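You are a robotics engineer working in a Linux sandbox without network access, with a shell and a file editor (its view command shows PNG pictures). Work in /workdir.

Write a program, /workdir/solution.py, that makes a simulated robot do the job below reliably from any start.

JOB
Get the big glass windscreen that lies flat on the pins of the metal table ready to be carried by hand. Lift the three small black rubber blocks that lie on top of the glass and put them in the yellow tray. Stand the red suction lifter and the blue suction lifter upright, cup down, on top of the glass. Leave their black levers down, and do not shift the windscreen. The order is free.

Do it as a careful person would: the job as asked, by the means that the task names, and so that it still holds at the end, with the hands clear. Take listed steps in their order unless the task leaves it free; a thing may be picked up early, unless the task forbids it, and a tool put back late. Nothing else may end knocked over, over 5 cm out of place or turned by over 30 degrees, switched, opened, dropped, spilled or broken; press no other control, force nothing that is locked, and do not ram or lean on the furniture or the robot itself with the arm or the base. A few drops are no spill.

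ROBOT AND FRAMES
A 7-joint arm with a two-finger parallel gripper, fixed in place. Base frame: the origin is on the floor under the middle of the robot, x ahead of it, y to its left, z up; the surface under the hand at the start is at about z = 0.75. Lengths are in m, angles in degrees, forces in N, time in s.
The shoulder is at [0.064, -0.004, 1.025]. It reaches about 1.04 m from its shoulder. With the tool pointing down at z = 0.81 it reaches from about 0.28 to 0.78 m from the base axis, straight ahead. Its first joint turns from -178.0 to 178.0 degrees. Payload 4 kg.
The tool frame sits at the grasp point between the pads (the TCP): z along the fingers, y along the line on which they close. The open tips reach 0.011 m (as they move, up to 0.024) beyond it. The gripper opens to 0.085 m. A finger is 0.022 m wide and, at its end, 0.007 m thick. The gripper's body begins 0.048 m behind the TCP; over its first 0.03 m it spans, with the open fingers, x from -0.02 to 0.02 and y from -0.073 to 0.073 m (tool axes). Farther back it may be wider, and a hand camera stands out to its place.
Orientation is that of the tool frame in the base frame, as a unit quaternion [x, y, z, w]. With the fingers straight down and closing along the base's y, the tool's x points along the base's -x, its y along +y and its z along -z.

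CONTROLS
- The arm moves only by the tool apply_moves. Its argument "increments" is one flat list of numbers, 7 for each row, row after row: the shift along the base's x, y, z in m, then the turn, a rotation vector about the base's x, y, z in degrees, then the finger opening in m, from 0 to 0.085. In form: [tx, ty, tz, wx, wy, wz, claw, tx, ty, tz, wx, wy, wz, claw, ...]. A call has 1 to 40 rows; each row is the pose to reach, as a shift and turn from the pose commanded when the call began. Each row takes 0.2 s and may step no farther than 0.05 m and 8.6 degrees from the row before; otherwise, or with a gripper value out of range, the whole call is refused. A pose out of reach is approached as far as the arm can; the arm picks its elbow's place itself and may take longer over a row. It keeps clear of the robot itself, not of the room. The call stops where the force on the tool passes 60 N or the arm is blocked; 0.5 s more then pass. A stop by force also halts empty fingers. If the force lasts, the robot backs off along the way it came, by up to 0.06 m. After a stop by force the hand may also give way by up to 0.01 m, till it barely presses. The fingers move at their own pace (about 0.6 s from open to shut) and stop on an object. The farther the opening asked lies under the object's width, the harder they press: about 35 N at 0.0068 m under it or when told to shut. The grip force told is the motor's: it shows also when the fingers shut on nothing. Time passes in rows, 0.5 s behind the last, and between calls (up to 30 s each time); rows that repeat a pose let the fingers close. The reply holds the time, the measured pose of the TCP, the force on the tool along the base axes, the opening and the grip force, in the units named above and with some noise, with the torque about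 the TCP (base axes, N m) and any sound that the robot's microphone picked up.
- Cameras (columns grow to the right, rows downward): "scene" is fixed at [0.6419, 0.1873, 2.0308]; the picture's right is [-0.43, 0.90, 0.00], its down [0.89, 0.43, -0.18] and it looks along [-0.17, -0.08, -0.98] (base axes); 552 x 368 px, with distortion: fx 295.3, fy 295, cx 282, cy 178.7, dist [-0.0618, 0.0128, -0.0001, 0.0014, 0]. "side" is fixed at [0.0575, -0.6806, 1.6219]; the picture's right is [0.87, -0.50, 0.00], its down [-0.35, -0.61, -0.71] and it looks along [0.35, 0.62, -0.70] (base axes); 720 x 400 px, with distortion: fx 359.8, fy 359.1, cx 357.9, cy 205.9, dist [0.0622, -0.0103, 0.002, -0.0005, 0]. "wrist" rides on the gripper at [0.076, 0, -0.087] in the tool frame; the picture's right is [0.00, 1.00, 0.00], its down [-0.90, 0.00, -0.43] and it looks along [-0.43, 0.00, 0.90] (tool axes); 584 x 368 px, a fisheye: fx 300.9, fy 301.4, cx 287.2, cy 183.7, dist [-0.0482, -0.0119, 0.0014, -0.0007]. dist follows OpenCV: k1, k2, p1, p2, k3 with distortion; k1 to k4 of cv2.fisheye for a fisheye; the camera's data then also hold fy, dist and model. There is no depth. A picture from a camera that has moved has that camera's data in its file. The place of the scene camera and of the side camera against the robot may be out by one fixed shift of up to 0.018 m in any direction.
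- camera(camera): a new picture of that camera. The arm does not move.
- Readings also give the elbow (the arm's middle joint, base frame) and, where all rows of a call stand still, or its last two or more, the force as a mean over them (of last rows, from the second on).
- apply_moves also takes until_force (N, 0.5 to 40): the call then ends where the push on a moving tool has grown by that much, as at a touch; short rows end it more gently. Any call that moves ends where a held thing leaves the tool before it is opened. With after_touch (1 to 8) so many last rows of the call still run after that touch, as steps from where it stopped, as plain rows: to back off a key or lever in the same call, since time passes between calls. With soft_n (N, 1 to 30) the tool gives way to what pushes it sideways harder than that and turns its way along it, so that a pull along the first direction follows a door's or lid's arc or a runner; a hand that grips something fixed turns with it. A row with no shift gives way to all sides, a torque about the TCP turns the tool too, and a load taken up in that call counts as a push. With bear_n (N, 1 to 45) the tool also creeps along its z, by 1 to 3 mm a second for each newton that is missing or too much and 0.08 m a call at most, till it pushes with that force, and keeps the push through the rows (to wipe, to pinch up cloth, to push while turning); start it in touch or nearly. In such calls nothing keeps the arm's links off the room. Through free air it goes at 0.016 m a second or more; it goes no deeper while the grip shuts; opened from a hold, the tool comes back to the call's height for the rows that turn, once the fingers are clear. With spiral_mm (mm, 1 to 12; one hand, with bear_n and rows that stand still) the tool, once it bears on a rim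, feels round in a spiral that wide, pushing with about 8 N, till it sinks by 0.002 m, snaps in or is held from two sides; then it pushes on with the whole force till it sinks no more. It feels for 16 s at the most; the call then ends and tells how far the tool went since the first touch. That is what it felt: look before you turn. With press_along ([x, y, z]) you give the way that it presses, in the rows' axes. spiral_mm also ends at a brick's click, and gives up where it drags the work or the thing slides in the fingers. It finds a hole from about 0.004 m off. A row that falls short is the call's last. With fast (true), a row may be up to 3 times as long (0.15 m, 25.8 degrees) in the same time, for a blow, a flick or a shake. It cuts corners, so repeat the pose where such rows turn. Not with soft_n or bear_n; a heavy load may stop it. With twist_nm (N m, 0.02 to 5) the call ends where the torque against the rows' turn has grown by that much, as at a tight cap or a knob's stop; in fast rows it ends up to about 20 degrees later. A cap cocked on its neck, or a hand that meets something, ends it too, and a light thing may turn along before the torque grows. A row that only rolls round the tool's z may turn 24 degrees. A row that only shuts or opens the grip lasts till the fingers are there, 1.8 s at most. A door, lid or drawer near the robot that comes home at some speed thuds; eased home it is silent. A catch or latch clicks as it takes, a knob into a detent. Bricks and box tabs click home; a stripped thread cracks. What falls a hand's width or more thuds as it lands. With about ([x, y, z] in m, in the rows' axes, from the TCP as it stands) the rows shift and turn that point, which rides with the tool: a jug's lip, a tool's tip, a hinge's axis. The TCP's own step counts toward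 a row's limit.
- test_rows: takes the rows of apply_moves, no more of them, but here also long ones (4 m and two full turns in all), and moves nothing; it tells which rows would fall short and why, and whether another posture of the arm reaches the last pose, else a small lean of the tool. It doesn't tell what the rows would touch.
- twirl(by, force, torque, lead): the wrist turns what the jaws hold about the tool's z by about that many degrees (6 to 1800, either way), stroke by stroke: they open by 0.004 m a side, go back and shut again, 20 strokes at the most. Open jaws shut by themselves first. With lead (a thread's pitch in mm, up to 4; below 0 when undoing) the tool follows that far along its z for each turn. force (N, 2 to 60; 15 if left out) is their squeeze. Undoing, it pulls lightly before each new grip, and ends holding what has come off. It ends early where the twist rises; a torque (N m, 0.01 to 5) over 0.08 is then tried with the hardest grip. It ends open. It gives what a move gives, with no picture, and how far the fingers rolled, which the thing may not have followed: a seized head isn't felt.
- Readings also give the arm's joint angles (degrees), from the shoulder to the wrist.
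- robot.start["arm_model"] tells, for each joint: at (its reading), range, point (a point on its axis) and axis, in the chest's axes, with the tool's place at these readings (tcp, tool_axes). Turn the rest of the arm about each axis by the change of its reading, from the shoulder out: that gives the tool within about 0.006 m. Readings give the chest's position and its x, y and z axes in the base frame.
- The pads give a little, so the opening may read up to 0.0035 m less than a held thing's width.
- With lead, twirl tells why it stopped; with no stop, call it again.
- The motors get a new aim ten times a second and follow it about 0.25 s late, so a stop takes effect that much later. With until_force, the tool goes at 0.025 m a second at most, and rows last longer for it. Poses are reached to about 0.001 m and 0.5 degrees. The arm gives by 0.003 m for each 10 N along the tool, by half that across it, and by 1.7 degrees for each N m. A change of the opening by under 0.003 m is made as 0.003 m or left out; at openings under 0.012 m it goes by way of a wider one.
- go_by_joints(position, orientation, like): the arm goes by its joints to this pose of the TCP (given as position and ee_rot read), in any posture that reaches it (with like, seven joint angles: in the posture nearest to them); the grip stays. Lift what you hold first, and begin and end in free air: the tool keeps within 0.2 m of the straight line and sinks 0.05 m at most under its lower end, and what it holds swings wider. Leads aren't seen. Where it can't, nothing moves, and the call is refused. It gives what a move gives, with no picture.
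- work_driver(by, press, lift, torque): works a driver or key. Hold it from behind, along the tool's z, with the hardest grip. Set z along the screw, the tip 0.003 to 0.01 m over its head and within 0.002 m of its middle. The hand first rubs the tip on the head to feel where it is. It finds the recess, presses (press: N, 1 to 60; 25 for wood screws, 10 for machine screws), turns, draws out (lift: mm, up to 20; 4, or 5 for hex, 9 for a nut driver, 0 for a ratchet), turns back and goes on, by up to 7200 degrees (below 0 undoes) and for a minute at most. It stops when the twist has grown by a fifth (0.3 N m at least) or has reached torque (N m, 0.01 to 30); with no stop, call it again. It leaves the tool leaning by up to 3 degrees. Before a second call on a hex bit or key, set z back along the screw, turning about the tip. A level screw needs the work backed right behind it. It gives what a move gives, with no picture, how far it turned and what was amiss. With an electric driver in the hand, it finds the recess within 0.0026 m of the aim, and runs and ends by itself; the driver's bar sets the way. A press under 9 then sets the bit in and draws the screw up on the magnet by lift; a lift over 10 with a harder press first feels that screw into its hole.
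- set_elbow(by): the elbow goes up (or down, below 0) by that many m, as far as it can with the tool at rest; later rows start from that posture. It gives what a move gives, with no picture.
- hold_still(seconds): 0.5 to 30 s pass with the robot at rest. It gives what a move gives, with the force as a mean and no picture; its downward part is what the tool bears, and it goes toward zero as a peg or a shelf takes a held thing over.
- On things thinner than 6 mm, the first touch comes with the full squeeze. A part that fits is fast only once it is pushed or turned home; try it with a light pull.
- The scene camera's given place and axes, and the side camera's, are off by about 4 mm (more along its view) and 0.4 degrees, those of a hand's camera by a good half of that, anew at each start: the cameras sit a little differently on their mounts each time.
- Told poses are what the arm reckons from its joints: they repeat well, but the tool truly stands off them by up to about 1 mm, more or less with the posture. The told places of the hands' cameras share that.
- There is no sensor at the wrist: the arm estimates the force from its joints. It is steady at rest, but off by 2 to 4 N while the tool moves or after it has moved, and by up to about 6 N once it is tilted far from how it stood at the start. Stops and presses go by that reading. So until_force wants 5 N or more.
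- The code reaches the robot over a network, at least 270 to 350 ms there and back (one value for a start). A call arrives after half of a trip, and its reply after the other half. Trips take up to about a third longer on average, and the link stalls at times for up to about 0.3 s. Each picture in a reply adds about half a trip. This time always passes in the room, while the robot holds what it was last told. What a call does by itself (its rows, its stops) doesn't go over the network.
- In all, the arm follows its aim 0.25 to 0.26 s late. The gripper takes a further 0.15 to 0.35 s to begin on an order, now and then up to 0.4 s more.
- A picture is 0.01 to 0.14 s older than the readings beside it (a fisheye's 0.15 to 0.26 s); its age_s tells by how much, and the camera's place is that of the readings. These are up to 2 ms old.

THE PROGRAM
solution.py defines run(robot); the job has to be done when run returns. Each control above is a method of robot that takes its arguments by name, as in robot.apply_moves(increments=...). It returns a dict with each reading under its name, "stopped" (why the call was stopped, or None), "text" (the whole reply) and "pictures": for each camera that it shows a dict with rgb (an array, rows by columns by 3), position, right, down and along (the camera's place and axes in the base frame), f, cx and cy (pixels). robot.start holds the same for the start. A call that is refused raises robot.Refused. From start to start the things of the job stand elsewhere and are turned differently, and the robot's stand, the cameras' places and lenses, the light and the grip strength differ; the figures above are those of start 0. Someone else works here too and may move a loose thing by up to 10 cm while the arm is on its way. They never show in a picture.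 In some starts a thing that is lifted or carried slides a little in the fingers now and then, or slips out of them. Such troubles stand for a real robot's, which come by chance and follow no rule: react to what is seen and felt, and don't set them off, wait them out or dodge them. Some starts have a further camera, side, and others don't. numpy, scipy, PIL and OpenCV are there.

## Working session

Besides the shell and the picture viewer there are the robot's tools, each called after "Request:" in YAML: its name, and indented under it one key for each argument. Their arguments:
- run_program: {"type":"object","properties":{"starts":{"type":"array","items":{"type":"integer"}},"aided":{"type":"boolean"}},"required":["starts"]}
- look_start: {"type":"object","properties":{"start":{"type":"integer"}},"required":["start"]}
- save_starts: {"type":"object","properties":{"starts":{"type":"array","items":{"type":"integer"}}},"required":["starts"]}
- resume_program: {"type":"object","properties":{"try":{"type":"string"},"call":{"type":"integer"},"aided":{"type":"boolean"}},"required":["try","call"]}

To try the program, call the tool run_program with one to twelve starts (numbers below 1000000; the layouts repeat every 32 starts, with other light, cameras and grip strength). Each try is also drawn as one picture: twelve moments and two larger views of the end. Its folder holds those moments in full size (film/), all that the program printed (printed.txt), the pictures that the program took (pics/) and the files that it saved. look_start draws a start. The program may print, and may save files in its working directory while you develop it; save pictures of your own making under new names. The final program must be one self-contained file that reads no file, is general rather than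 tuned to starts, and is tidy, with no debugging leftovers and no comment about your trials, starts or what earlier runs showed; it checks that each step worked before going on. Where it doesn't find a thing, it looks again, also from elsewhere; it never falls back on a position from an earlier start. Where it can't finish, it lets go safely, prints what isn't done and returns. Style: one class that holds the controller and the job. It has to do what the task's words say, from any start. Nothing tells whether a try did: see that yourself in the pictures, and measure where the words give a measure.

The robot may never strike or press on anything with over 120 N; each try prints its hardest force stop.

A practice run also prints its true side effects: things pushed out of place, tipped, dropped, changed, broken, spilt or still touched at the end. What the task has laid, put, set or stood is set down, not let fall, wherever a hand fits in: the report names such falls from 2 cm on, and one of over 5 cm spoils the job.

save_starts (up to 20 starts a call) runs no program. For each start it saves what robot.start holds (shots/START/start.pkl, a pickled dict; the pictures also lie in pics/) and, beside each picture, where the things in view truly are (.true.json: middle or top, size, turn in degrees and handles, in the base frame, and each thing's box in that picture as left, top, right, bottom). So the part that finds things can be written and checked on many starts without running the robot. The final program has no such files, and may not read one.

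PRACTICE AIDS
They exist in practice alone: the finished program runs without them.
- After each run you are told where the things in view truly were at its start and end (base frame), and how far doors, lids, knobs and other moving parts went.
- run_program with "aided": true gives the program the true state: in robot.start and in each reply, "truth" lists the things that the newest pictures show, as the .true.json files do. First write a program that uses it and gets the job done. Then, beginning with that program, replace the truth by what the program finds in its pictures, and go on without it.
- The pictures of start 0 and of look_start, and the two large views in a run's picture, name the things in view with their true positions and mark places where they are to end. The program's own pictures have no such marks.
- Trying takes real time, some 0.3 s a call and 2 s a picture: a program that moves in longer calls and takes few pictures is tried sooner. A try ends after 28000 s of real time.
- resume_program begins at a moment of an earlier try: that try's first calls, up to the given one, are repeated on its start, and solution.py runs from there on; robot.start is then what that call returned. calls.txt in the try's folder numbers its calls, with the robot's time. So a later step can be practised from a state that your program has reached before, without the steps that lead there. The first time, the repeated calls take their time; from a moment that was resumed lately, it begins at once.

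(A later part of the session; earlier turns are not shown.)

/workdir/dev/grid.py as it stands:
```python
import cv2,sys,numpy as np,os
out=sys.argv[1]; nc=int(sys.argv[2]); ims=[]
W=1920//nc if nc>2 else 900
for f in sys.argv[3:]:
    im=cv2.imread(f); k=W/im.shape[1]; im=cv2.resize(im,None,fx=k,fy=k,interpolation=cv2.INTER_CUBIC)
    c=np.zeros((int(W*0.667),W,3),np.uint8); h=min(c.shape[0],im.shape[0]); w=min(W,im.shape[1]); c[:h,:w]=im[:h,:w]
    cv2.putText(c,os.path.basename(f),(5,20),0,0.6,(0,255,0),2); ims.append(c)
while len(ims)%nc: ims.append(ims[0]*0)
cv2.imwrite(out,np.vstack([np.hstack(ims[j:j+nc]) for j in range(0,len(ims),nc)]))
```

Request:
run_program:
  starts: [1,2,3,4]
  aided: true

```text
start 1: the program ran to its end; ended at 262 s after 106 calls; force stops 0; side effects: none; picture: runs/005_start1/film.png
truly, at the start (base frame, m): spacer block middle [0.68, 0.07, 0.982], turned 180.0 degrees; kit tray top [0.344, -0.163, 0.754], turned -79.0 degrees; spacer block middle [0.7, 0.17, 0.982], turned 180.0 degrees; spacer block middle [0.66, -0.051, 0.979], turned 180.0 degrees; suction lifter middle [0.307, 0.288, 0.798], turned 159.0 degrees; black-edged windscreen middle [1.027, 0.106, 0.937], turned 180.0 degrees; suction lifter middle [0.425, -0.415, 0.798], turned 161.0 degrees; far stop roller middle [0.544, -0.16, 0.901], turned to 0.0 degrees (shut 0.0, open 360.0); kit tray middle [0.344, -0.163, 0.767], turned -79.0 degrees; near stop roller middle [0.544, 0.21, 0.901], turned to 0.0 degrees (shut 0.0, open 360.0)
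truly, at the end (base frame, m): spacer block middle [0.353, -0.194, 0.76], turned -79.0 degrees; kit tray top [0.344, -0.163, 0.754], turned -79.0 degrees; spacer block middle [0.342, -0.137, 0.76], turned -79.0 degrees; spacer block middle [0.312, -0.171, 0.76], turned 11.0 degrees; suction lifter middle [0.789, 0.246, 1.023], turned 14.0 degrees; black-edged windscreen middle [1.027, 0.106, 0.937], turned 180.0 degrees; suction lifter middle [0.808, -0.077, 1.021], turned 180.0 degrees; far stop roller middle [0.544, -0.16, 0.901], turned to 0.0 degrees (shut 0.0, open 360.0); blue lifter lever middle [0.808, -0.05, 1.01], turned to -0.0 degrees (shut 0.0, open 52.0); near stop roller middle [0.544, 0.21, 0.901], turned to 0.0 degrees (shut 0.0, open 360.0); red lifter lever middle [0.795, 0.22, 1.012], turned to -0.0 degrees (shut 0.0, open 52.0)
truly, parts that move: far stop roller turns from 0 (shut) to 360 (open) degrees: 0 at the start, 0 to 0 on the way, 0 at the end; near stop roller turns from 0 (shut) to 360 (open) degrees: 0 at the start, 0 to 0 on the way, 0 at the end; blue lifter lever turns from 0 (shut) to 52 (open) degrees: -0 at the start, -0 to -0 on the way, -0 at the end; red lifter lever turns from 0 (shut) to 52 (open) degrees: -0 at the start, -0 to -0 on the way, -0 at the end
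 as far along as the tool got", 'stopped in row 16': "the force on the tool changed by as much as was asked; the commanded pose now lies on the row's line, as far along as the tool got"}
        truth in hand suction lifter [-0.0188  0.0059  0.0309] 2 [0.97, 1.072]
[235] release at -0.0002 [-1.9, -0.4, -2.4]
[237]   at [0.8096, -0.0782, 1.0576] F [-1.38, -0.32, -1.01] o 0.0462 0.0 q [-6.9, 45.4, 15.6, 44.8, -30.9, 66.6, 19.1] apply_moves {} {}
[239]   at [0.78, -0.089, 1.1084] F [0.3, -0.2, -1.1] o 0.0462 0.1 q [-8.3, 40.7, 15.7, 44.4, -29.9, 71.8, 18.7] apply_moves {} {}
[241]   at [0.7163, -0.05, 1.1896] F [-0.9, -0.8, -1.6] o 0.0462 0.0 q [5.4, 36.8, 23.0, 32.9, -11.2, 89.8, 17.6] apply_moves {} {}
[241]   see tray False [([0.3297, -0.1044, 0.75], 103.9, 0.87, 0.36)]
[241]   see red True [([0.7683, 0.4103, 0.75], -131.3, 0.632, 0.98), ([0.79, 0.2417, 0.9746], 16.0, 0.957, 0.63)]
[241]   see blue True [([0.8085, -0.1147, 0.75], 120.5, 0.569, 1.0), ([0.8101, -0.0747, 0.9728], 179.5, 0.945, 1.0)]
[246]   at [0.2954, -0.174, 1.01] F [0.7, -1.3, -1.1] o 0.0462 0.0 q [-16.4, -4.4, 27.5, 118.3, -7.3, 60.7, 62.3] apply_moves {} {}
[246]   see tray True [([0.3478, -0.1638, 0.75], 100.7, 0.97, 1.0)]
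[246]   see blocks tray 3 [([0.3448, -0.1382, 0.754], 101.0, 0.987, 1.0), ([0.3552, -0.195, 0.754], 101.6, 0.985, 1.0), ([0.3144, -0.1717, 0.754], 10.8, 0.987, 1.0)]
[252]   at [0.6719, 0.2027, 1.1751] F [-0.9, 0.1, -1.8] o 0.0462 0.0 q [25.7, 25.0, 13.9, 58.5, -8.5, 67.2, 5.0] apply_moves {} {}
[252]   see red True [([0.8191, 0.2748, 0.75], 67.2, 0.564, 1.0), ([0.7899, 0.2445, 0.9745], 15.7, 0.991, 1.0)]
[252]   see blue True [([0.8375, -0.2705, 0.75], 71.8, 0.49, 1.0), ([0.8093, -0.0762, 0.9727], 179.4, 0.9, 1.0)]
[256]   at [0.7173, -0.0516, 1.1882] F [-0.4, 0.7, 0.3] o 0.0462 0.1 q [3.6, 36.8, 17.8, 32.7, -7.4, 89.5, 16.7] apply_moves {} {}
[256]   see tray False [([0.3169, -0.1405, 0.75], 24.0, 0.865, 0.37)]
[256]   see red False [([0.7741, 0.4206, 0.75], -164.6, 0.631, 0.99), ([0.7902, 0.242, 0.9746], 16.5, 0.962, 0.6)]
[256]   see blue True [([0.8091, -0.1137, 0.75], 119.7, 0.57, 1.0), ([0.8107, -0.0749, 0.9728], 179.8, 0.947, 1.0)]
[259]   at [0.5087, -0.0351, 1.1994] F [-0.7, -1.1, -0.7] o 0.0462 0.0 q [13.0, 8.0, 21.6, 72.1, -3.7, 85.3, 3.4] apply_moves {} {}
[262]   at [0.5089, -0.0358, 1.1992] F [-0.9, -0.6, -1.0] o 0.0462 0.2 q [-1.8, 8.2, 3.5, 71.4, -0.5, 85.4, 0.8] go_by_joints {} {}
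Done: the blocks lie in the tray and both lifters stand on the glass.

start 2: the program ran to its end; ended at 2063 s after 789 calls; force stops 0; side effects: none; picture: runs/005_start2/film.png
truly, at the start (base frame, m): spacer block middle [0.68, 0.07, 0.982], turned 180.0 degrees; kit tray top [0.335, 0.07, 0.754], turned 26.0 degrees; spacer block middle [0.7, 0.17, 0.982], turned 180.0 degrees; spacer block middle [0.66, -0.051, 0.979], turned 180.0 degrees; suction lifter middle [0.334, 0.503, 0.798], turned -104.0 degrees; black-edged windscreen middle [1.027, 0.106, 0.937], turned 180.0 degrees; suction lifter middle [0.327, -0.354, 0.798], turned -50.0 degrees; far stop roller middle [0.544, -0.16, 0.901], turned to 0.0 degrees (shut 0.0, open 360.0); near stop roller middle [0.544, 0.21, 0.901], turned to 0.0 degrees (shut 0.0, open 360.0); kit tray middle [0.335, 0.07, 0.767], turned 26.0 degrees
truly, at the end (base frame, m): spacer block middle [0.315, 0.055, 0.76], turned 57.0 degrees; kit tray top [0.335, 0.07, 0.754], turned 26.0 degrees; spacer block middle [0.364, 0.086, 0.76], turned 72.0 degrees; spacer block middle [0.664, -0.064, 0.979], turned 179.0 degrees; suction lifter middle [0.785, 0.251, 1.022], turned 165.0 degrees; black-edged windscreen middle [1.028, 0.106, 0.937], turned 180.0 degrees; suction lifter middle [0.808, -0.073, 1.021], turned -30.0 degrees; far stop roller middle [0.544, -0.16, 0.901], turned to 0.0 degrees (shut 0.0, open 360.0); blue lifter lever middle [0.794, -0.096, 1.008], turned to -0.0 degrees (shut 0.0, open 52.0); near stop roller middle [0.544, 0.21, 0.901], turned to 0.0 degrees (shut 0.0, open 360.0)
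truly, parts that move: far stop roller turns from 0 (shut) to 360 (open) degrees: 0 at the start, 0 to 0 on the way, 0 at the end; near stop roller turns from 0 (shut) to 360 (open) degrees: 0 at the start, 0 to 0 on the way, 0 at the end; red lifter lever turns from 0 (shut) to 52 (open) degrees: -0 at the start, -0 to -0 on the way, -0 at the end; blue lifter lever turns from 0 (shut) to 52 (open) degrees: -0 at the start, -0 to -0 on the way, -0 at the end
 {}
        truth in hand spacer block [-0.0018  0.0013  0.0217] 1 [1.173, 1.186]
[2040]   at [0.6603, -0.0635, 1.0293] F [0.8, 0.0, -0.7] o 0.0163 32.2 q [-3.5, 30.8, 8.6, 70.1, -10.0, 65.1, 12.5] apply_moves {} {}
        truth in hand spacer block [-0.002   0.0013  0.0215] 3 [1.002, 1.015]
[2043]   at [0.6599, -0.0634, 0.9999] F [1.2, -1.1, 0.2] o 0.0163 32.8 q [-3.6, 31.3, 8.1, 74.8, -10.3, 59.4, 13.3] apply_moves {'until_force': 7.0} {'stopped': "stopped in row 10: the force on the tool changed by as much as was asked; the commanded pose now lies on the row's line, as far along as the tool got", 'stopped in row 10': "the force on the tool changed by as much as was asked; the commanded pose now lies on the row's line, as far along as the tool got"}
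        truth in hand spacer block [-0.0017  0.0014  0.0212] 3 [0.972, 0.986]
[2043] release at 0.2189 [1.2, -1.1, 0.2]
[2045]   at [0.66, -0.0634, 0.9999] F [1.53, -0.18, 0.19] o 0.0304 0.0 q [-3.5, 31.7, 8.2, 74.1, -10.2, 60.2, 13.1] apply_moves {} {}
[2047]   at [0.6444, -0.0653, 1.0577] F [0.9, -0.2, 0.1] o 0.0304 0.1 q [-3.8, 27.9, 8.5, 69.7, -9.4, 68.3, 12.4] apply_moves {} {}
Trying again: the block couldn't be placed.
[2049]   at [0.5068, -0.0498, 1.1997] F [1.4, 0.4, -0.8] o 0.0304 0.0 q [0.9, 8.0, 9.8, 71.6, -2.4, 85.4, 2.1] apply_moves {} {}
[2051]   at [0.5072, -0.05, 1.1997] F [0.6, -0.2, 0.4] o 0.0304 0.0 q [-4.0, 8.2, 3.2, 71.3, -0.7, 85.5, 0.9] go_by_joints {} {}
[2054]   at [0.6632, 0.2739, 1.1753] F [0.5, 0.7, -0.5] o 0.0304 0.0 q [33.5, 34.4, -1.0, 42.5, 21.7, 81.5, -44.3] apply_moves {} {}
[2054]   see red True [([0.8243, 0.249, 0.75], 136.1, 0.553, 1.0), ([0.7871, 0.2505, 0.9744], 165.5, 0.99, 1.0)]
[2054]   see blue True [([0.8896, -0.2752, 0.75], 2.4, 0.602, 1.0), ([0.8131, -0.0707, 0.9728], -31.1, 0.935, 0.94)]
[2058]   at [0.7193, -0.0536, 1.1879] F [1.4, -0.6, -0.8] o 0.0304 0.0 q [-4.5, 36.2, -1.6, 33.4, 2.8, 87.9, -31.6] apply_moves {} {}
[2058]   see red False [([0.8675, 0.4697, 0.75], -131.5, 0.684, 0.85), ([0.7835, 0.247, 0.9745], 168.8, 0.939, 0.39)]
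[2058]   see blue True [([0.8343, -0.0226, 0.75], 22.6, 0.551, 1.0), ([0.8114, -0.0707, 0.9728], -30.5, 0.914, 1.0)]
[2062]   at [0.5079, -0.0356, 1.2] F [1.5, 0.0, -0.6] o 0.0304 0.1 q [-10.8, 8.5, -7.8, 71.0, 1.7, 85.5, -1.3] apply_moves {} {}
[2063]   at [0.5084, -0.0365, 1.2006] F [1.4, 0.1, -0.8] o 0.0304 0.1 q [-5.2, 8.4, -0.7, 70.9, 0.3, 85.8, -0.2] go_by_joints {} {}
Not done: only 2 of the 3 blocks were seen in the tray.

start 3: the program ran to its end; ended at 257 s after 116 calls; force stops 0; side effects: none; picture: runs/005_start3/film.png
truly, at the start (base frame, m): spacer block middle [0.68, 0.12, 0.982], turned 180.0 degrees; kit tray top [0.375, -0.014, 0.754], turned 65.0 degrees; spacer block middle [0.7, 0.22, 0.982], turned 180.0 degrees; spacer block middle [0.66, -0.001, 0.979], turned 180.0 degrees; suction lifter middle [0.441, 0.332, 0.798], turned -1.0 degrees; black-edged windscreen middle [1.028, 0.156, 0.937], turned 180.0 degrees; suction lifter middle [0.32, -0.442, 0.798], turned -109.0 degrees; near stop roller middle [0.544, 0.26, 0.901], turned to 0.0 degrees (shut 0.0, open 360.0); red lifter lever middle [0.441, 0.305, 0.787], turned to -0.0 degrees (shut 0.0, open 52.0)
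truly, at the end (base frame, m): spacer block middle [0.404, 0.038, 0.76], turned 65.0 degrees; kit tray top [0.375, -0.014, 0.754], turned 65.0 degrees; spacer block middle [0.367, -0.04, 0.76], turned -85.0 degrees; spacer block middle [0.358, 0.024, 0.76], turned -25.0 degrees; suction lifter middle [0.765, 0.302, 1.022], turned 30.0 degrees; black-edged windscreen middle [1.028, 0.156, 0.937], turned 180.0 degrees; suction lifter middle [0.788, -0.031, 1.021], turned -165.0 degrees; far stop roller middle [0.544, -0.11, 0.901], turned to 0.0 degrees (shut 0.0, open 360.0); blue lifter lever middle [0.781, -0.005, 1.01], turned to -0.0 degrees (shut 0.0, open 52.0); near stop roller middle [0.544, 0.26, 0.901], turned to 0.0 degrees (shut 0.0, open 360.0)
truly, parts that move: near stop roller turns from 0 (shut) to 360 (open) degrees: 0 at the start, 0 to 0 on the way, 0 at the end; red lifter lever turns from 0 (shut) to 52 (open) degrees: -0 at the start, -0 to -0 on the way, -0 at the end; far stop roller turns from 0 (shut) to 360 (open) degrees: 0 at the start, 0 to 0 on the way, 0 at the end; blue lifter lever turns from 0 (shut) to 52 (open) degrees: -0 at the start, -0 to -0 on the way, -0 at the end
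}
        truth in hand suction lifter [-0.0177  0.0027  0.0361] 2 [0.973, 1.076]
[233] release at 0.0073 [0.6, -1.3, -2.7]
[235]   at [0.7859, -0.0281, 1.0645] F [0.3, -1.32, -1.21] o 0.0464 0.0 q [-12.2, 44.2, -14.3, 44.0, -0.1, 68.7, 18.6] apply_moves {} {}
[237]   at [0.7612, -0.0374, 1.1183] F [-0.1, -1.2, 0.7] o 0.0464 0.1 q [-13.4, 40.6, -14.6, 40.9, -0.7, 75.5, 18.9] apply_moves {} {}
[239]   at [0.7005, -0.0417, 1.1924] F [-0.1, 0.0, 1.1] o 0.0464 0.1 q [-10.9, 36.9, -12.3, 31.1, 1.8, 93.0, 16.1] apply_moves {} {}
[239]   see tray False [([0.3724, -0.006, 0.75], 65.3, 0.944, 0.34)]
[239]   see red True [([0.7457, 0.5008, 0.75], 132.6, 0.624, 1.0), ([0.7664, 0.3045, 0.9742], 31.5, 0.913, 0.86), ([0.8579, 0.5866, 0.75], 83.6, 0.384, 0.92), ([0.7654, 0.3013, 0.9743], 148.0, 0.817, 0.92)]
[239]   see blue True [([0.7995, -0.0504, 0.75], 173.4, 0.562, 1.0), ([0.7891, -0.0274, 0.9726], -165.0, 0.97, 1.0)]
[244]   at [0.3359, 0.0069, 1.01] F [0.0, -0.9, 0.4] o 0.0464 0.1 q [-8.7, -8.5, -11.8, 121.9, 1.9, 56.9, -19.8] apply_moves {} {}
[244]   see tray True [([0.3783, -0.0148, 0.75], 65.2, 0.96, 1.0)]
[244]   see blocks tray 3 [([0.3591, 0.0246, 0.754], 154.3, 0.988, 1.0), ([0.3685, -0.0398, 0.754], 94.7, 0.989, 1.0), ([0.4057, 0.0383, 0.754], 65.7, 0.991, 1.0)]
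[248]   at [0.6521, 0.255, 1.1747] F [-0.4, -1.4, 1.0] o 0.0464 0.1 q [10.7, 27.2, -24.2, 56.9, 15.1, 68.5, -8.2] apply_moves {} {}
[248]   see red True [([0.8028, 0.3035, 0.75], 80.2, 0.564, 1.0), ([0.7663, 0.302, 0.9743], 30.4, 0.99, 1.0)]
[248]   see blue True [([0.8094, -0.2391, 0.75], 77.5, 0.43, 1.0), ([0.7889, -0.0307, 0.9724], -164.6, 0.912, 1.0)]
[252]   at [0.7033, -0.0506, 1.1913] F [0.3, 0.3, 0.1] o 0.0464 0.2 q [-13.6, 38.4, -20.1, 29.4, 7.9, 93.8, 14.2] apply_moves {} {}
[252]   see tray False [([0.3521, 0.0039, 0.75], 129.5, 0.887, 0.25)]
[252]   see red False [([0.7572, 0.5104, 0.75], 169.0, 0.616, 1.0), ([0.7661, 0.3013, 0.9743], 150.8, 0.825, 0.87), ([0.8565, 0.5922, 0.75], 77.0, 0.378, 0.9), ([0.7663, 0.3016, 0.9743], 113.2, 0.766, 0.88)]
[252]   see blue True [([0.7816, -0.0255, 0.75], 142.8, 0.576, 1.0), ([0.7895, -0.027, 0.9726], -164.4, 0.972, 1.0)]
[255]   at [0.508, -0.0353, 1.1997] F [0.6, -0.8, 0.8] o 0.0464 0.1 q [-20.6, 9.2, -20.5, 70.8, 4.6, 85.6, -3.7] apply_moves {} {}
[257]   at [0.5085, -0.0349, 1.2001] F [0.7, -1.2, 1.4] o 0.0464 0.2 q [-5.0, 8.2, -0.4, 71.2, 0.0, 85.5, 0.1] go_by_joints {} {}
Done: the blocks lie in the tray and both lifters stand on the glass.

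start 4: the program ran to its end; ended at 268 s after 113 calls; force stops 0; side effects: none; picture: runs/005_start4/film.png
truly, at the start (base frame, m): spacer block middle [0.63, -0.13, 0.982], turned 180.0 degrees; kit tray top [0.272, -0.256, 0.754], turned -69.0 degrees; spacer block middle [0.65, -0.03, 0.982], turned 180.0 degrees; spacer block middle [0.61, -0.25, 0.979], turned 180.0 degrees; suction lifter middle [0.3, -0.023, 0.798], turned -133.0 degrees; black-edged windscreen middle [0.977, -0.094, 0.937], turned 180.0 degrees; suction lifter middle [0.27, -0.764, 0.798], turned 124.0 degrees; near stop roller middle [0.494, 0.01, 0.901], turned to 0.0 degrees (shut 0.0, open 360.0); red lifter lever middle [0.28, -0.005, 0.787], turned to -0.0 degrees (shut 0.0, open 52.0)
truly, at the end (base frame, m): spacer block middle [0.286, -0.283, 0.76], turned 6.0 degrees; kit tray top [0.272, -0.256, 0.754], turned -69.0 degrees; spacer block middle [0.265, -0.231, 0.76], turned -84.0 degrees; spacer block middle [0.211, -0.217, 0.76], turned -24.0 degrees; suction lifter middle [0.778, 0.091, 1.021], turned 136.0 degrees; black-edged windscreen middle [0.977, -0.094, 0.937], turned 180.0 degrees; suction lifter middle [0.76, -0.271, 1.021], turned 150.0 degrees; near stop roller middle [0.494, 0.01, 0.901], turned to 0.0 degrees (shut 0.0, open 360.0); far stop roller middle [0.494, -0.36, 0.901], turned to 0.0 degrees (shut 0.0, open 360.0); blue lifter lever middle [0.773, -0.247, 1.01], turned to -0.0 degrees (shut 0.0, open 52.0)
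truly, parts that move: near stop roller turns from 0 (shut) to 360 (open) degrees: 0 at the start, 0 to 0 on the way, 0 at the end; red lifter lever turns from 0 (shut) to 52 (open) degrees: -0 at the start, -0 to -0 on the way, -0 at the end; far stop roller turns from 0 (shut) to 360 (open) degrees: 0 at the start, 0 to 0 on the way, 0 at the end; blue lifter lever turns from 0 (shut) to 52 (open) degrees: -0 at the start, -0 to -0 on the way, -0 at the end
ked; the commanded pose now lies on the row's line, as far along as the tool got", 'stopped in row 16': "the force on the tool changed by as much as was asked; the commanded pose now lies on the row's line, as far along as the tool got"}
        truth in hand suction lifter [-0.021   0.0008  0.0285] 2 [0.969, 1.073]
[241] release at -0.0006 [-0.7, 0.5, -1.6]
[243]   at [0.7634, -0.2742, 1.0562] F [-0.02, 0.26, -0.8] o 0.0456 0.1 q [-21.5, 44.5, -2.5, 45.0, 4.5, 62.4, -11.1] apply_moves {} {}
[246]   at [0.7379, -0.2619, 1.1091] F [0.7, -0.4, -1.6] o 0.0456 0.0 q [-21.3, 39.6, -2.5, 44.6, 4.3, 67.7, -11.0] apply_moves {} {}
[248]   at [0.6677, -0.2521, 1.1882] F [-0.3, -0.2, 0.1] o 0.0456 0.1 q [-26.8, 36.6, -4.5, 32.7, -2.5, 89.1, -12.6] apply_moves {} {}
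[248]   see red True [([0.8788, 0.3161, 0.75], -145.3, 0.661, 1.0), ([0.7808, 0.0869, 0.9729], 134.8, 0.965, 0.64)]
[248]   see blue True [([0.7868, -0.2367, 0.75], 129.6, 0.546, 1.0), ([0.7636, -0.2701, 0.9728], 151.1, 0.973, 1.0)]
[252]   at [0.2541, -0.2137, 1.0106] F [1.2, -0.1, 0.6] o 0.0456 0.0 q [-39.3, -7.1, 4.4, 120.9, 4.9, 56.6, -24.1] apply_moves {} {}
[252]   see tray True [([0.2739, -0.2608, 0.75], 110.9, 0.958, 1.0)]
[252]   see blocks tray 3 [([0.2885, -0.2861, 0.754], 6.0, 0.987, 1.0), ([0.2669, -0.235, 0.754], 96.9, 0.981, 1.0), ([0.2128, -0.2205, 0.754], 157.6, 0.988, 1.0)]
[258]   at [0.6876, 0.1097, 1.1882] F [0.5, -0.1, -0.8] o 0.0456 0.0 q [9.1, 34.1, -14.3, 38.0, 19.1, 89.0, -54.9] apply_moves {} {}
[258]   see tray True [([0.2526, -0.252, 0.75], -160.3, 0.918, 0.74)]
[258]   see red True [([0.7941, 0.1173, 0.75], 66.3, 0.519, 1.0), ([0.781, 0.0881, 0.9729], 136.3, 0.968, 1.0)]
[258]   see blue False [([0.7737, -0.4691, 0.75], 100.2, 0.971, 0.37), ([0.7625, -0.265, 0.973], -71.4, 0.996, 0.16)]
[262]   at [0.6698, -0.2522, 1.1889] F [0.7, -0.5, 0.0] o 0.0456 0.0 q [-30.7, 38.1, -18.8, 31.0, 8.4, 90.0, -16.5] apply_moves {} {}
[262]   see red True [([0.8799, 0.3164, 0.75], -138.7, 0.672, 1.0), ([0.7813, 0.0872, 0.9729], 132.8, 0.969, 0.61)]
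[262]   see blue True [([0.7755, -0.2441, 0.75], 113.5, 0.548, 1.0), ([0.7635, -0.2701, 0.9728], 151.5, 0.972, 1.0)]
[266]   at [0.4751, -0.1711, 1.1998] F [0.7, -0.9, 0.1] o 0.0456 0.0 q [-39.8, 9.1, -21.6, 71.0, 4.2, 85.3, -2.9] apply_moves {} {}
[268]   at [0.4756, -0.1715, 1.1996] F [0.0, -0.6, -0.1] o 0.0456 0.1 q [-22.7, 8.3, -0.1, 71.1, -0.1, 85.6, 0.0] go_by_joints {} {}
Done: the blocks lie in the tray and both lifters stand on the glass.
```

```bash
cd /workdir; for k in 1 2 3 4; do echo == $k; grep "Trying\|tray stays\|release at\|Done\|Not done" runs/005_start$k/printed.txt | head -40; done; grep -n "" runs/005_start2/printed.txt | cut -c1-220 | sed -n 95,175p
```

```text
== 1
[55] tray stays 0.94133246
[60] release at 0.0002 [0.5, 0.1, -0.2]
[98] tray stays 0.907624
[103] release at 0.0036 [0.2, -0.3, -0.5]
[143] tray stays 0.9108478
[147] release at 0.0022 [-1.2, 0.1, 0.1]
[194] release at -0.0006 [0.0, -0.5, -3.0]
[235] release at -0.0002 [-1.9, -0.4, -2.4]
Done: the blocks lie in the tray and both lifters stand on the glass.
== 2
[50] tray stays 0.9204796
[54] release at -0.0005 [-0.5, -0.1, -1.1]
[87] tray stays 0.9269742
[91] release at 0.0003 [-0.5, -0.1, 0.2]
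[127] tray stays 0.83875954
Trying again: the tray has moved.
[144] tray stays 0.83969957
Trying again: the tray has moved.
[162] tray stays 0.8387155
Trying again: the tray has moved.
[179] tray stays 0.84114397
Trying again: the tray has moved.
[196] tray stays 0.84153914
Trying again: the tray has moved.
[211] release at 0.2198 [0.4, 1.1, -0.2]
Trying again: the block couldn't be placed.
[250] tray stays 0.84509933
Trying again: the tray has moved.
[267] tray stays 0.84051245
Trying again: the tray has moved.
[285] tray stays 0.8426004
Trying again: the tray has moved.
[302] tray stays 0.8383555
Trying again: the tray has moved.
[320] tray stays 0.8379176
Trying again: the tray has moved.
[334] release at 0.2197 [0.4, 0.1, 0.7]
Trying again: the block couldn't be placed.
[373] tray stays 0.83844656
Trying again: the tray has moved.
[390] tray stays 0.84244484
Trying again: the tray has moved.
[408] tray stays 0.8444714
Trying again: the tray has moved.
[425] tray stays 0.83668983
Trying again: the tray has moved.
[443] tray stays 0.84278613
Trying again: the tray has moved.
[457] release at 0.2194 [0.1, -0.4, -0.8]
Trying again: the block couldn't be placed.
== 3
[47] tray stays 0.91682166
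[52] release at 0.0005 [-1.5, 1.2, 1.6]
[86] tray stays 0.90728164
[90] release at 0.0035 [-1.3, 0.5, 2.3]
[127] tray stays 0.88567907
[131] release at 0.0 [-1.0, -0.1, 1.5]
Trying again: the red lifter slipped out of the fingers.
[190] release at 0.0069 [-0.4, -1.5, -2.2]
[233] release at 0.0073 [0.6, -1.3, -2.7]
Done: the blocks lie in the tray and both lifters stand on the glass.
== 4
[54] tray stays 0.91367674
[58] release at -0.0008 [-1.0, 0.1, 1.2]
[99] tray stays 0.92669076
[103] release at -0.0008 [0.1, 0.2, 0.7]
[147] tray stays 0.9071109
[151] release at -0.0009 [-0.9, -0.2, 2.0]
[199] release at 0.0018 [0.3, 0.1, -1.6]
[241] release at -0.0006 [-0.7, 0.5, -1.6]
Done: the blocks lie in the tray and both lifters stand on the glass.
95:[91] release at 0.0003 [-0.5, -0.1, 0.2]
96:[93]   at [0.3159, 0.0569, 0.7807] F [-0.17, -0.21, -1.12] o 0.0304 0.0 q [27.7, 30.9, 10.4, 132.9, 3.2, 25.0, -144.1] apply_moves {} {}
97:[95]   at [0.322, 0.0663, 0.8395] F [0.1, -0.2, -1.8] o 0.0304 0.0 q [30.3, 21.8, 11.8, 128.4, 3.4, 38.6, -145.0] apply_moves {} {}
98:[98]   at [0.3274, 0.1126, 1.011] F [0.4, 0.4, -0.6] o 0.0304 0.0 q [35.4, 2.2, 2.9, 112.2, 10.0, 69.1, -112.7] apply_moves {} {}
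99:[98]   see tray True [([0.3368, 0.0658, 0.75], 27.0, 0.974, 1.0)]
100:[98]   see blocks tray 2 [([0.3173, 0.0532, 0.754], 57.6, 0.987, 1.0), ([0.3652, 0.0847, 0.754], 72.1, 0.98, 1.0)]
101:[103]   at [0.6129, 0.0755, 1.1857] F [0.5, 0.2, -1.4] o 0.0304 0.1 q [8.4, 19.8, 1.2, 60.0, -0.4, 80.2, 0.5] apply_moves {} {}
102:[103]   see tray False [([0.3355, 0.0661, 0.75], 27.6, 0.973, 0.57)]
103:[103]   see red False [([0.3341, 0.4945, 0.75], -104.1, 0.946, 0.53)]
104:[103]   see blocks glass 1 [([0.6643, -0.0498, 0.9738], -0.3, 0.959, 1.0)]
105:[103] choice block [-4.85, 0.6, 1.0, 4.38, 2.35, -9.96] [5.83, 0.3, 0.78, 111.13, 0.0, -10.0]
106:[106]   at [0.6444, -0.0541, 1.0877] F [0.9, -0.2, 0.1] o 0.0464 0.1 q [-5.6, 31.4, 3.7, 57.0, -6.0, 82.0, 8.5] apply_moves {} {}
107:[106]   see tray False [([0.3325, 0.0673, 0.75], 26.2, 0.989, 0.3)]
108:[106]   see red False [([0.2323, 0.6462, 0.75], 123.0, 0.688, 0.37)]
109:[106]   see blocks glass 1 [([0.6634, -0.0499, 0.9738], -0.3, 0.989, 1.0)]
110:[106] choice block [-4.87, 0.6, 1.0, 4.34, 2.35, -9.96] [5.83, 0.3, 0.78, 111.13, 0.0, -10.0]
111:[108]   at [0.6548, -0.0519, 1.0308] F [-0.1, -0.1, -0.9] o 0.0464 0.1 q [-4.9, 33.7, 3.6, 63.5, -5.5, 73.5, 8.5] apply_moves {} {}
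112:[108]   see tray False [([0.356, 0.0883, 0.75], 35.5, 0.898, 0.15)]
113:[108]   see blocks glass 1 [([0.6634, -0.0497, 0.9738], 0.0, 0.983, 1.0)]
114:[111]   at [0.6592, -0.0505, 0.9991] F [-0.5, 0.3, -0.5] o 0.0464 0.0 q [-5.2, 34.9, 3.2, 67.3, -6.1, 68.1, 9.1] apply_moves {'until_force': 9.0} {}
115:[113]   at [0.6592, -0.0506, 0.9992] F [-0.36, 0.26, -0.6] o 0.0163 32.8 q [-5.2, 34.9, 3.2, 67.3, -6.1, 68.1, 9.1] apply_moves {} {}
116:[115]   at [0.659, -0.0506, 1.0288] F [-0.6, 0.6, -1.7] o 0.0163 32.1 q [-5.2, 34.1, 3.3, 63.2, -6.0, 73.0, 8.6] apply_moves {} {}
117:        truth in hand spacer block [-0.0025  0.0013  0.0196] 2 [1.003, 1.016]
118:[121]   at [0.2952, 0.0431, 1.0111] F [0.4, 0.8, -1.5] o 0.0163 32.8 q [0.7, -14.2, -3.1, 126.0, -5.8, 59.1, 27.0] apply_moves {} {}
119:        truth in hand spacer block [-0.0027  0.0005  0.0189] 0 [0.985, 0.998]
120:        truth in hand spacer block [-0.0027  0.0005  0.0189] 0 [0.986, 0.998]
121:[121]   see tray True [([0.339, 0.0711, 0.75], 27.0, 0.974, 1.0)]
122:[121]   see red False [([0.3335, 0.4977, 0.75], -111.8, 0.998, 0.22)]
123:[121]   see blue True [([0.3342, -0.3545, 0.75], -52.7, 0.938, 1.0)]
124:[121]   see blocks tray 2 [([0.3664, 0.0872, 0.754], 72.6, 0.983, 1.0), ([0.3185, 0.0559, 0.754], 57.2, 0.981, 1.0)]
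125:[121] choice block None [19.36, 0.23, 0.78, 142.53, 0.2, -10.24]
126:[127]   at [0.2765, 0.076, 0.8294] F [-0.3, -0.6, -0.8] o 0.0163 32.8 q [9.0, 20.3, -4.0, 135.2, -6.7, 33.5, 155.2] apply_moves {} {}
127:        truth in hand spacer block [-0.002  -0.0004  0.0193] 0 [0.804, 0.816]
128:        truth in hand spacer block [-0.002  -0.0004  0.0193] 0 [0.804, 0.816]
129:[127] tray stays 0.83875954
130:Trying again: the tray has moved.
131:[133]   at [0.4859, 0.1491, 1.2006] F [1.2, -0.2, -1.3] o 0.0163 32.8 q [22.8, 8.5, 4.7, 70.7, -1.1, 86.0, 0.8] apply_moves {} {}
132:        truth in hand spacer block [-0.0031  0.0008  0.0194] 5 [1.174, 1.189]
133:[134]   at [0.4843, 0.1489, 1.2006] F [0.6, -0.9, -1.7] o 0.0163 33.2 q [19.1, 8.4, 0.1, 70.9, -0.3, 85.8, 0.2] go_by_joints {} {}
134:        truth in hand spacer block [-0.0026  0.0008  0.0196] 5 [1.174, 1.189]
135:[138]   at [0.2979, 0.0478, 1.0101] F [0.6, 1.0, -1.0] o 0.0163 32.2 q [13.2, -13.9, 5.5, 126.0, -2.8, 58.4, 22.9] apply_moves {} {}
136:        truth in hand spacer block [-0.0032 -0.0001  0.0188] 0 [0.985, 0.997]
137:        truth in hand spacer block [-0.0023  0.0004  0.019 ] 0 [0.985, 0.997]
138:[138]   see tray True [([0.3389, 0.0718, 0.75], 27.1, 0.972, 1.0)]
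139:[138]   see red False [([0.3339, 0.4985, 0.75], -124.8, 0.998, 0.22)]
140:[138]   see blue True [([0.3343, -0.3537, 0.75], -52.4, 0.938, 0.99)]
141:[138]   see blocks tray 2 [([0.3184, 0.056, 0.754], 57.3, 0.983, 1.0), ([0.3666, 0.088, 0.754], 74.6, 0.983, 1.0)]
142:[138] choice block None [19.51, 0.23, 0.78, 142.44, 0.2, -10.24]
143:[144]   at [0.2767, 0.0773, 0.8297] F [0.8, -0.7, -0.6] o 0.0163 32.9 q [18.9, 20.0, 8.4, 135.5, -14.0, 34.5, 163.2] apply_moves {} {}
144:        truth in hand spacer block [-0.002  -0.0009  0.0197] 1 [0.804, 0.817]
145:        truth in hand spacer block [-0.0028 -0.0005  0.0185] 1 [0.804, 0.817]
146:[144] tray stays 0.83969957
147:Trying again: the tray has moved.
148:[150]   at [0.4837, 0.1512, 1.2005] F [0.1, 0.2, -1.0] o 0.0163 33.0 q [33.4, 8.2, 17.4, 71.4, -3.3, 85.9, 2.9] apply_moves {} {}
149:        truth in hand spacer block [-0.003   0.001   0.0194] 5 [1.173, 1.188]
150:[152]   at [0.4838, 0.1511, 1.2002] F [-0.4, -0.2, -0.6] o 0.0163 32.7 q [19.0, 8.4, -0.4, 71.0, -0.1, 85.6, 0.3] go_by_joints {} {}
151:        truth in hand spacer block [-0.003   0.0008  0.0191] 5 [1.173, 1.188]
152:[155]   at [0.2973, 0.0488, 1.0107] F [0.7, 0.8, -1.5] o 0.0163 32.3 q [13.0, -14.0, 5.1, 126.0, -2.9, 58.5, 22.6] apply_moves {} {}
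153:        truth in hand spacer block [-0.0028  0.0002  0.0195] 0 [0.985, 0.997]
154:        truth in hand spacer block [-0.0028  0.0002  0.0195] 0 [0.985, 0.997]
155:[155]   see tray True [([0.3391, 0.0715, 0.75], 27.1, 0.972, 1.0)]
156:[155]   see red False [([0.3335, 0.4981, 0.75], 76.0, 0.998, 0.28)]
157:[155]   see blue True [([0.3344, -0.3542, 0.75], -52.4, 0.937, 1.0)]
158:[155]   see blocks tray 2 [([0.3188, 0.0559, 0.754], 57.8, 0.981, 1.0), ([0.3666, 0.0874, 0.754], 72.7, 0.985, 1.0)]
159:[155] choice block None [19.42, 0.23, 0.78, 142.54, 0.2, -10.24]
160:[162]   at [0.2774, 0.0768, 0.8294] F [1.2, -0.8, -0.7] o 0.0163 33.2 q [18.7, 20.2, 7.9, 135.3, -13.4, 34.5, 162.7] apply_moves {} {}
161:        truth in hand spacer block [-0.0021 -0.0002  0.0193] 0 [0.804, 0.816]
162:        truth in hand spacer block [-0.0021 -0.0002  0.0193] 0 [0.804, 0.816]
163:[162] tray stays 0.8387155
164:Trying again: the tray has moved.
165:[167]   at [0.4841, 0.1491, 1.1997] F [0.8, 0.4, -0.3] o 0.0163 33.0 q [33.0, 8.3, 17.1, 71.3, -3.2, 86.0, 2.7] apply_moves {} {}
166:        truth in hand spacer block [-0.0033  0.0007  0.0195] 5 [1.173, 1.188]
167:[169]   at [0.4849, 0.1494, 1.1994] F [1.4, -0.2, -1.2] o 0.0163 33.1 q [21.9, 8.5, 3.3, 70.9, -0.6, 85.9, 0.6] go_by_joints {} {}
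168:        truth in hand spacer block [-0.0031  0.0011  0.0192] 5 [1.173, 1.188]
169:[173]   at [0.2977, 0.0488, 1.0114] F [0.4, -0.3, -1.8] o 0.0163 32.6 q [13.3, -14.0, 5.5, 125.9, -3.0, 58.6, 23.0] apply_moves {} {}
170:        truth in hand spacer block [-0.0031  0.      0.0192] 0 [0.986, 0.998]
171:        truth in hand spacer block [-0.0031  0.      0.0192] 0 [0.986, 0.998]
172:[173]   see tray True [([0.3388, 0.0714, 0.75], 27.0, 0.972, 1.0)]
173:[173]   see red False [([0.3338, 0.4983, 0.75], -109.5, 0.998, 0.25)]
174:[173]   see blue True [([0.3333, -0.3539, 0.75], -52.0, 0.941, 0.97)]
175:[173]   see blocks tray 2 [([0.3185, 0.0557, 0.754], 57.3, 0.984, 1.0), ([0.3664, 0.0875, 0.754], 74.6, 0.985, 1.0)]
```

```bash
cd /workdir && n=$(grep -n "slipped" runs/005_start3/printed.txt | head -1 | cut -d: -f1); sed -n "$((n-14)),$((n+36))p" runs/005_start3/printed.txt | cut -c1-420; ls runs/005_start3/pics | grep png | tr '\n' ' '; ls runs/005_start2/pics | grep png | head -24| tr '\n' ' '
```

```text
[143] choice red [40.97, 0.51, 0.83, -41.66, 0.0, -30.0] [23.04, 0.77, 1.06, 7.44, -1.88, -28.95]
[147]   at [0.3879, 0.3338, 0.9301] F [0.0, -1.2, 1.7] o 0.052 0.0 q [69.7, 21.0, 9.5, 113.4, 39.1, 37.4, -91.6] apply_moves {} {}
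[147]   see tray True [([0.3727, -0.0209, 0.75], 65.5, 0.959, 0.81)]
[147]   see red True [([0.4422, 0.3323, 0.75], -0.9, 0.989, 1.0)]
[147] choice red [40.93, 0.51, 0.83, -41.87, 0.0, -30.0] [23.04, 0.77, 1.06, 7.44, -1.88, -28.95]
[150]   at [0.4235, 0.3322, 0.8685] F [-0.1, -0.8, 0.9] o 0.052 0.1 q [67.9, 30.1, 13.7, 114.0, 44.0, 27.2, -96.1] apply_moves {} {}
[150]   see tray False [([0.3658, -0.008, 0.75], 159.7, 0.951, 0.41)]
[150]   see red True [([0.441, 0.3325, 0.75], -1.0, 0.987, 0.93)]
[153]   at [0.4422, 0.3328, 0.8344] F [-0.6, -1.3, 1.5] o 0.052 0.1 q [67.7, 35.4, 16.8, 113.9, 46.8, 20.8, -98.6] apply_moves {'until_force': 9.0} {}
[155]   at [0.4422, 0.3325, 0.8345] F [-0.51, -2.11, 1.47] o 0.0216 42.0 q [67.7, 35.4, 16.9, 114.0, 46.9, 20.7, -98.6] apply_moves {} {}
[157]   at [0.4422, 0.3327, 0.8649] F [-0.5, -0.9, -3.2] o 0.0216 41.7 q [65.3, 31.3, 13.4, 112.5, 43.8, 25.9, -93.7] apply_moves {} {}
        truth in hand suction lifter [-0.019   0.0006  0.0305] 0 [0.78, 0.878]
[157] choice red None [23.05, 0.77, 1.06, 7.75, -2.16, -29.07]
[158]   at [0.4114, 0.3323, 0.9372] F [0.1, -0.8, 0.6] o 0.0 33.4 q [66.1, 21.6, 8.9, 110.8, 38.0, 37.9, -87.4] apply_moves {} {'stopped': 'stopped in row 4: the held thing left the tool; the commanded pose is now the measured one', 'stopped in row 4': 'the held thing left the tool; the commanded pose is now the measured one'}
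Trying again: the red lifter slipped out of the fingers.
[161]   at [0.3861, 0.3093, 1.2004] F [-0.8, -1.2, -1.1] o 0.0 33.3 q [18.3, 10.4, -32.3, 70.2, 7.1, 86.0, -5.5] apply_moves {} {}
[163]   at [0.3867, 0.3093, 1.1997] F [0.0, -0.1, 1.0] o 0.0 33.6 q [42.0, 8.4, -1.5, 71.0, 0.2, 85.7, 0.0] go_by_joints {} {}
[166]   at [0.3938, 0.3228, 0.9812] F [0.2, -0.5, 0.8] o 0.0 34.1 q [48.5, 18.9, 0.9, 97.0, 6.8, 56.0, -40.0] apply_moves {} {}
[166]   see tray True [([0.3756, -0.0188, 0.75], 65.8, 0.955, 1.0), ([0.3776, -0.0155, 0.75], -114.2, 0.944, 1.0)]
[166]   see red True [([0.4525, 0.3406, 0.75], 1.1, 0.987, 1.0)]
[166] choice red [40.88, 0.52, 0.83, -39.8, 0.0, -30.0] [23.04, 0.77, 1.06, 7.44, -1.88, -28.95]
[169]   at [0.3986, 0.3393, 0.9298] F [-0.2, -0.7, 2.0] o 0.0524 0.0 q [80.0, 22.8, 25.1, 112.4, 28.7, 33.3, -79.2] apply_moves {} {}
[169]   see tray True [([0.3728, -0.0218, 0.75], 65.7, 0.958, 0.77)]
[169]   see red True [([0.4522, 0.34, 0.75], 0.7, 0.991, 1.0)]
[169] choice red [40.85, 0.52, 0.83, -40.12, 0.0, -30.0] [23.04, 0.77, 1.06, 7.44, -1.88, -28.95]
[172]   at [0.4334, 0.3404, 0.8681] F [0.2, -1.6, 0.7] o 0.0524 0.0 q [75.7, 32.0, 26.3, 113.3, 29.5, 21.8, -80.6] apply_moves {} {}
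[172]   see tray False [([0.3666, -0.0101, 0.75], 160.4, 0.972, 0.32)]
[172]   see red True [([0.4516, 0.3399, 0.75], 0.8, 0.987, 0.93)]
[175]   at [0.4528, 0.3397, 0.8344] F [-0.1, -1.1, 0.7] o 0.0524 0.1 q [73.3, 37.3, 26.8, 112.9, 29.7, 16.0, -80.8] apply_moves {'until_force': 9.0} {}
[177]   at [0.4526, 0.3404, 0.8345] F [-0.05, -0.06, 0.38] o 0.0216 41.6 q [73.3, 37.3, 26.8, 112.9, 29.6, 16.1, -80.8] apply_moves {} {}
[179]   at [0.4522, 0.3397, 0.8654] F [0.6, -1.6, -2.6] o 0.0216 41.6 q [72.3, 33.1, 24.9, 111.4, 28.8, 21.4, -78.1] apply_moves {} {}
        truth in hand suction lifter [-0.0193  0.0007  0.0309] 0 [0.781, 0.878]
[179] choice red None [23.08, 0.77, 1.06, 7.3, -1.73, -29.11]
[182]   at [0.499, 0.344, 1.1126] F [0.8, -0.9, -2.3] o 0.0216 42.0 q [61.1, 17.3, 17.1, 81.6, 16.2, 59.5, -46.1] apply_moves {} {}
        truth in hand suction lifter [-0.022  -0.0002  0.0342] 3 [1.019, 1.124]
[186]   at [0.766, 0.301, 1.1094] F [-0.55, -0.79, -1.49] o 0.0216 42.3 q [23.0, 47.7, 3.2, 28.9, -4.8, 74.5, 8.5] apply_moves {} {}
        truth in hand suction lifter [-0.022  -0.0006  0.034 ] 1 [1.018, 1.119]
[190]   at [0.7658, 0.3014, 1.0658] F [-0.4, -1.5, -2.2] o 0.0216 41.7 q [23.2, 46.5, 2.9, 39.4, -4.6, 65.6, 8.9] apply_moves {'until_force': 7.0} {'stopped': "stopped in row 15: the force on the tool changed by as much as was asked; the commanded pose now lies on the row's line, as far along as the tool got", 'stopped in row 15': "the force on the tool changed by as much as was asked; the commanded pose now lies on 
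        truth in hand suction lifter [-0.0221 -0.      0.0345] 1 [0.975, 1.075]
[190] release at 0.0069 [-0.4, -1.5, -2.2]
[191]   at [0.7665, 0.3013, 1.0662] F [-0.11, -1.0, -0.56] o 0.0456 0.1 q [23.0, 46.4, 2.6, 39.6, -4.7, 65.2, 9.6] apply_moves {} {}
[194]   at [0.74, 0.2882, 1.1189] F [-0.1, -0.4, 0.2] o 0.0456 0.0 q [22.7, 41.4, 2.4, 39.7, -4.4, 70.1, 9.5] apply_moves {} {}
[196]   at [0.6517, 0.2489, 1.1746] F [-0.4, -2.4, 0.3] o 0.0456 0.2 q [25.0, 24.3, 4.3, 59.5, -2.6, 66.1, 1.4] apply_moves {} {}
[196]   see red True [([0.8002, 0.315, 0.75], 69.3, 0.565, 1.0), ([0.766, 0.3021, 0.9743], 30.3, 0.991, 1.0)]
[200]   at [0.5759, -0.2081, 1.0745] F [0.0, 1.2, 0.7] o 0.0456 0.1 q [-21.0, 21.3, 10.1, 78.3, -15.9, 64.7, 38.3] apply_moves {} {}
[203]   at [0.2742, -0.4269, 0.9807] F [-0.4, -0.7, -0.1] o 0.0456 0.0 q [-53.1, 22.5, 22.1, 93.0, -19.1, 62.1, 67.6] apply_moves {} {}
[203]   see tray True [([0.3808, -0.0061, 0.75], 65.6, 0.97, 0.77)]
[203]   see blue True [([0.3216, -0.4423, 0.75], -109.2, 0.978, 1.0), ([0.234, -0.9432, 0.75], 179.5, 0.148, 0.03)]
[203] choice blue [-59.31, 0.51, 0.83, 130.07, -0.0, -25.0] [-2.13, 0.73, 1.06, -13.44, 2.67, -24.29]
[209]   at [0.3061, -0.4849, 0.9335] F [-0.4, 0.3, -0.4] o 0.0529 0.1 q [-71.8, 52.5, -0.4, 49.8, -14.7, 97.6, 142.5] apply_moves {} {}
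[209]   see blue True [([0.3193, -0.4405, 0.75], -108.9, 0.979, 1.0)]
000_scene.png 000_side.png 000_wrist.png 003_wrist.png 005_wrist.png 008_wrist.png 011_wrist.png 013_wrist.png 016_wrist.png 018_wrist.png 025_wrist.png 028_wrist.png 034_wrist.png 037_wrist.png 039_wrist.png 042_wrist.png 049_wrist.png 052_wrist.png 058_wrist.png 061_wrist.png 063_wrist.png 066_wrist.png 072_wrist.png 076_wrist.png 082_wrist.png 085_wrist.png 087_wrist.png 089_wrist.png 099_wrist.png 101_wrist.png 104_wrist.png 116_wrist.png 119_wrist.png 122_wrist.png 124_wrist.png 136_wrist.png 138_wrist.png 140_wrist.png 143_wrist.png 000_scene.png 000_side.png 000_wrist.png 003_wrist.png 005_wrist.png 008_wrist.png 011_wrist.png 013_wrist.png 016_wrist.png 018_wrist.png 025_wrist.png 028_wrist.png 034_wrist.png 037_wrist.png 039_wrist.png 042_wrist.png 049_wrist.png 051_wrist.png 058_wrist.png 060_wrist.png 063_wrist.png 065_wrist.png 072_wrist.png 074_wrist.png 
```

```bash
cd /workdir && P=runs/005_start2/pics; python dev/grid.py /tmp/g.png 3 $P/028_wrist.png $P/051_wrist.png $P/074_wrist.png runs/005_start3/pics/016_wrist.png runs/005_start3/pics/089_wrist.png runs/005_start3/pics/076_wrist.png; cat $P/074_wrist.json
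```

```text
{"position": [0.2207, 0.0944, 0.9291], "right": [0.3052, 0.9523, -0.004], "down": [0.9187, -0.2933, 0.2645], "along": [0.2508, -0.0843, -0.9644], "f": 300.9, "cx": 287.2, "cy": 183.7, "fy": 301.4, "dist": [-0.0482, -0.0119, 0.0014, -0.0007], "model": "fisheye", "age_s": 0.175}
```

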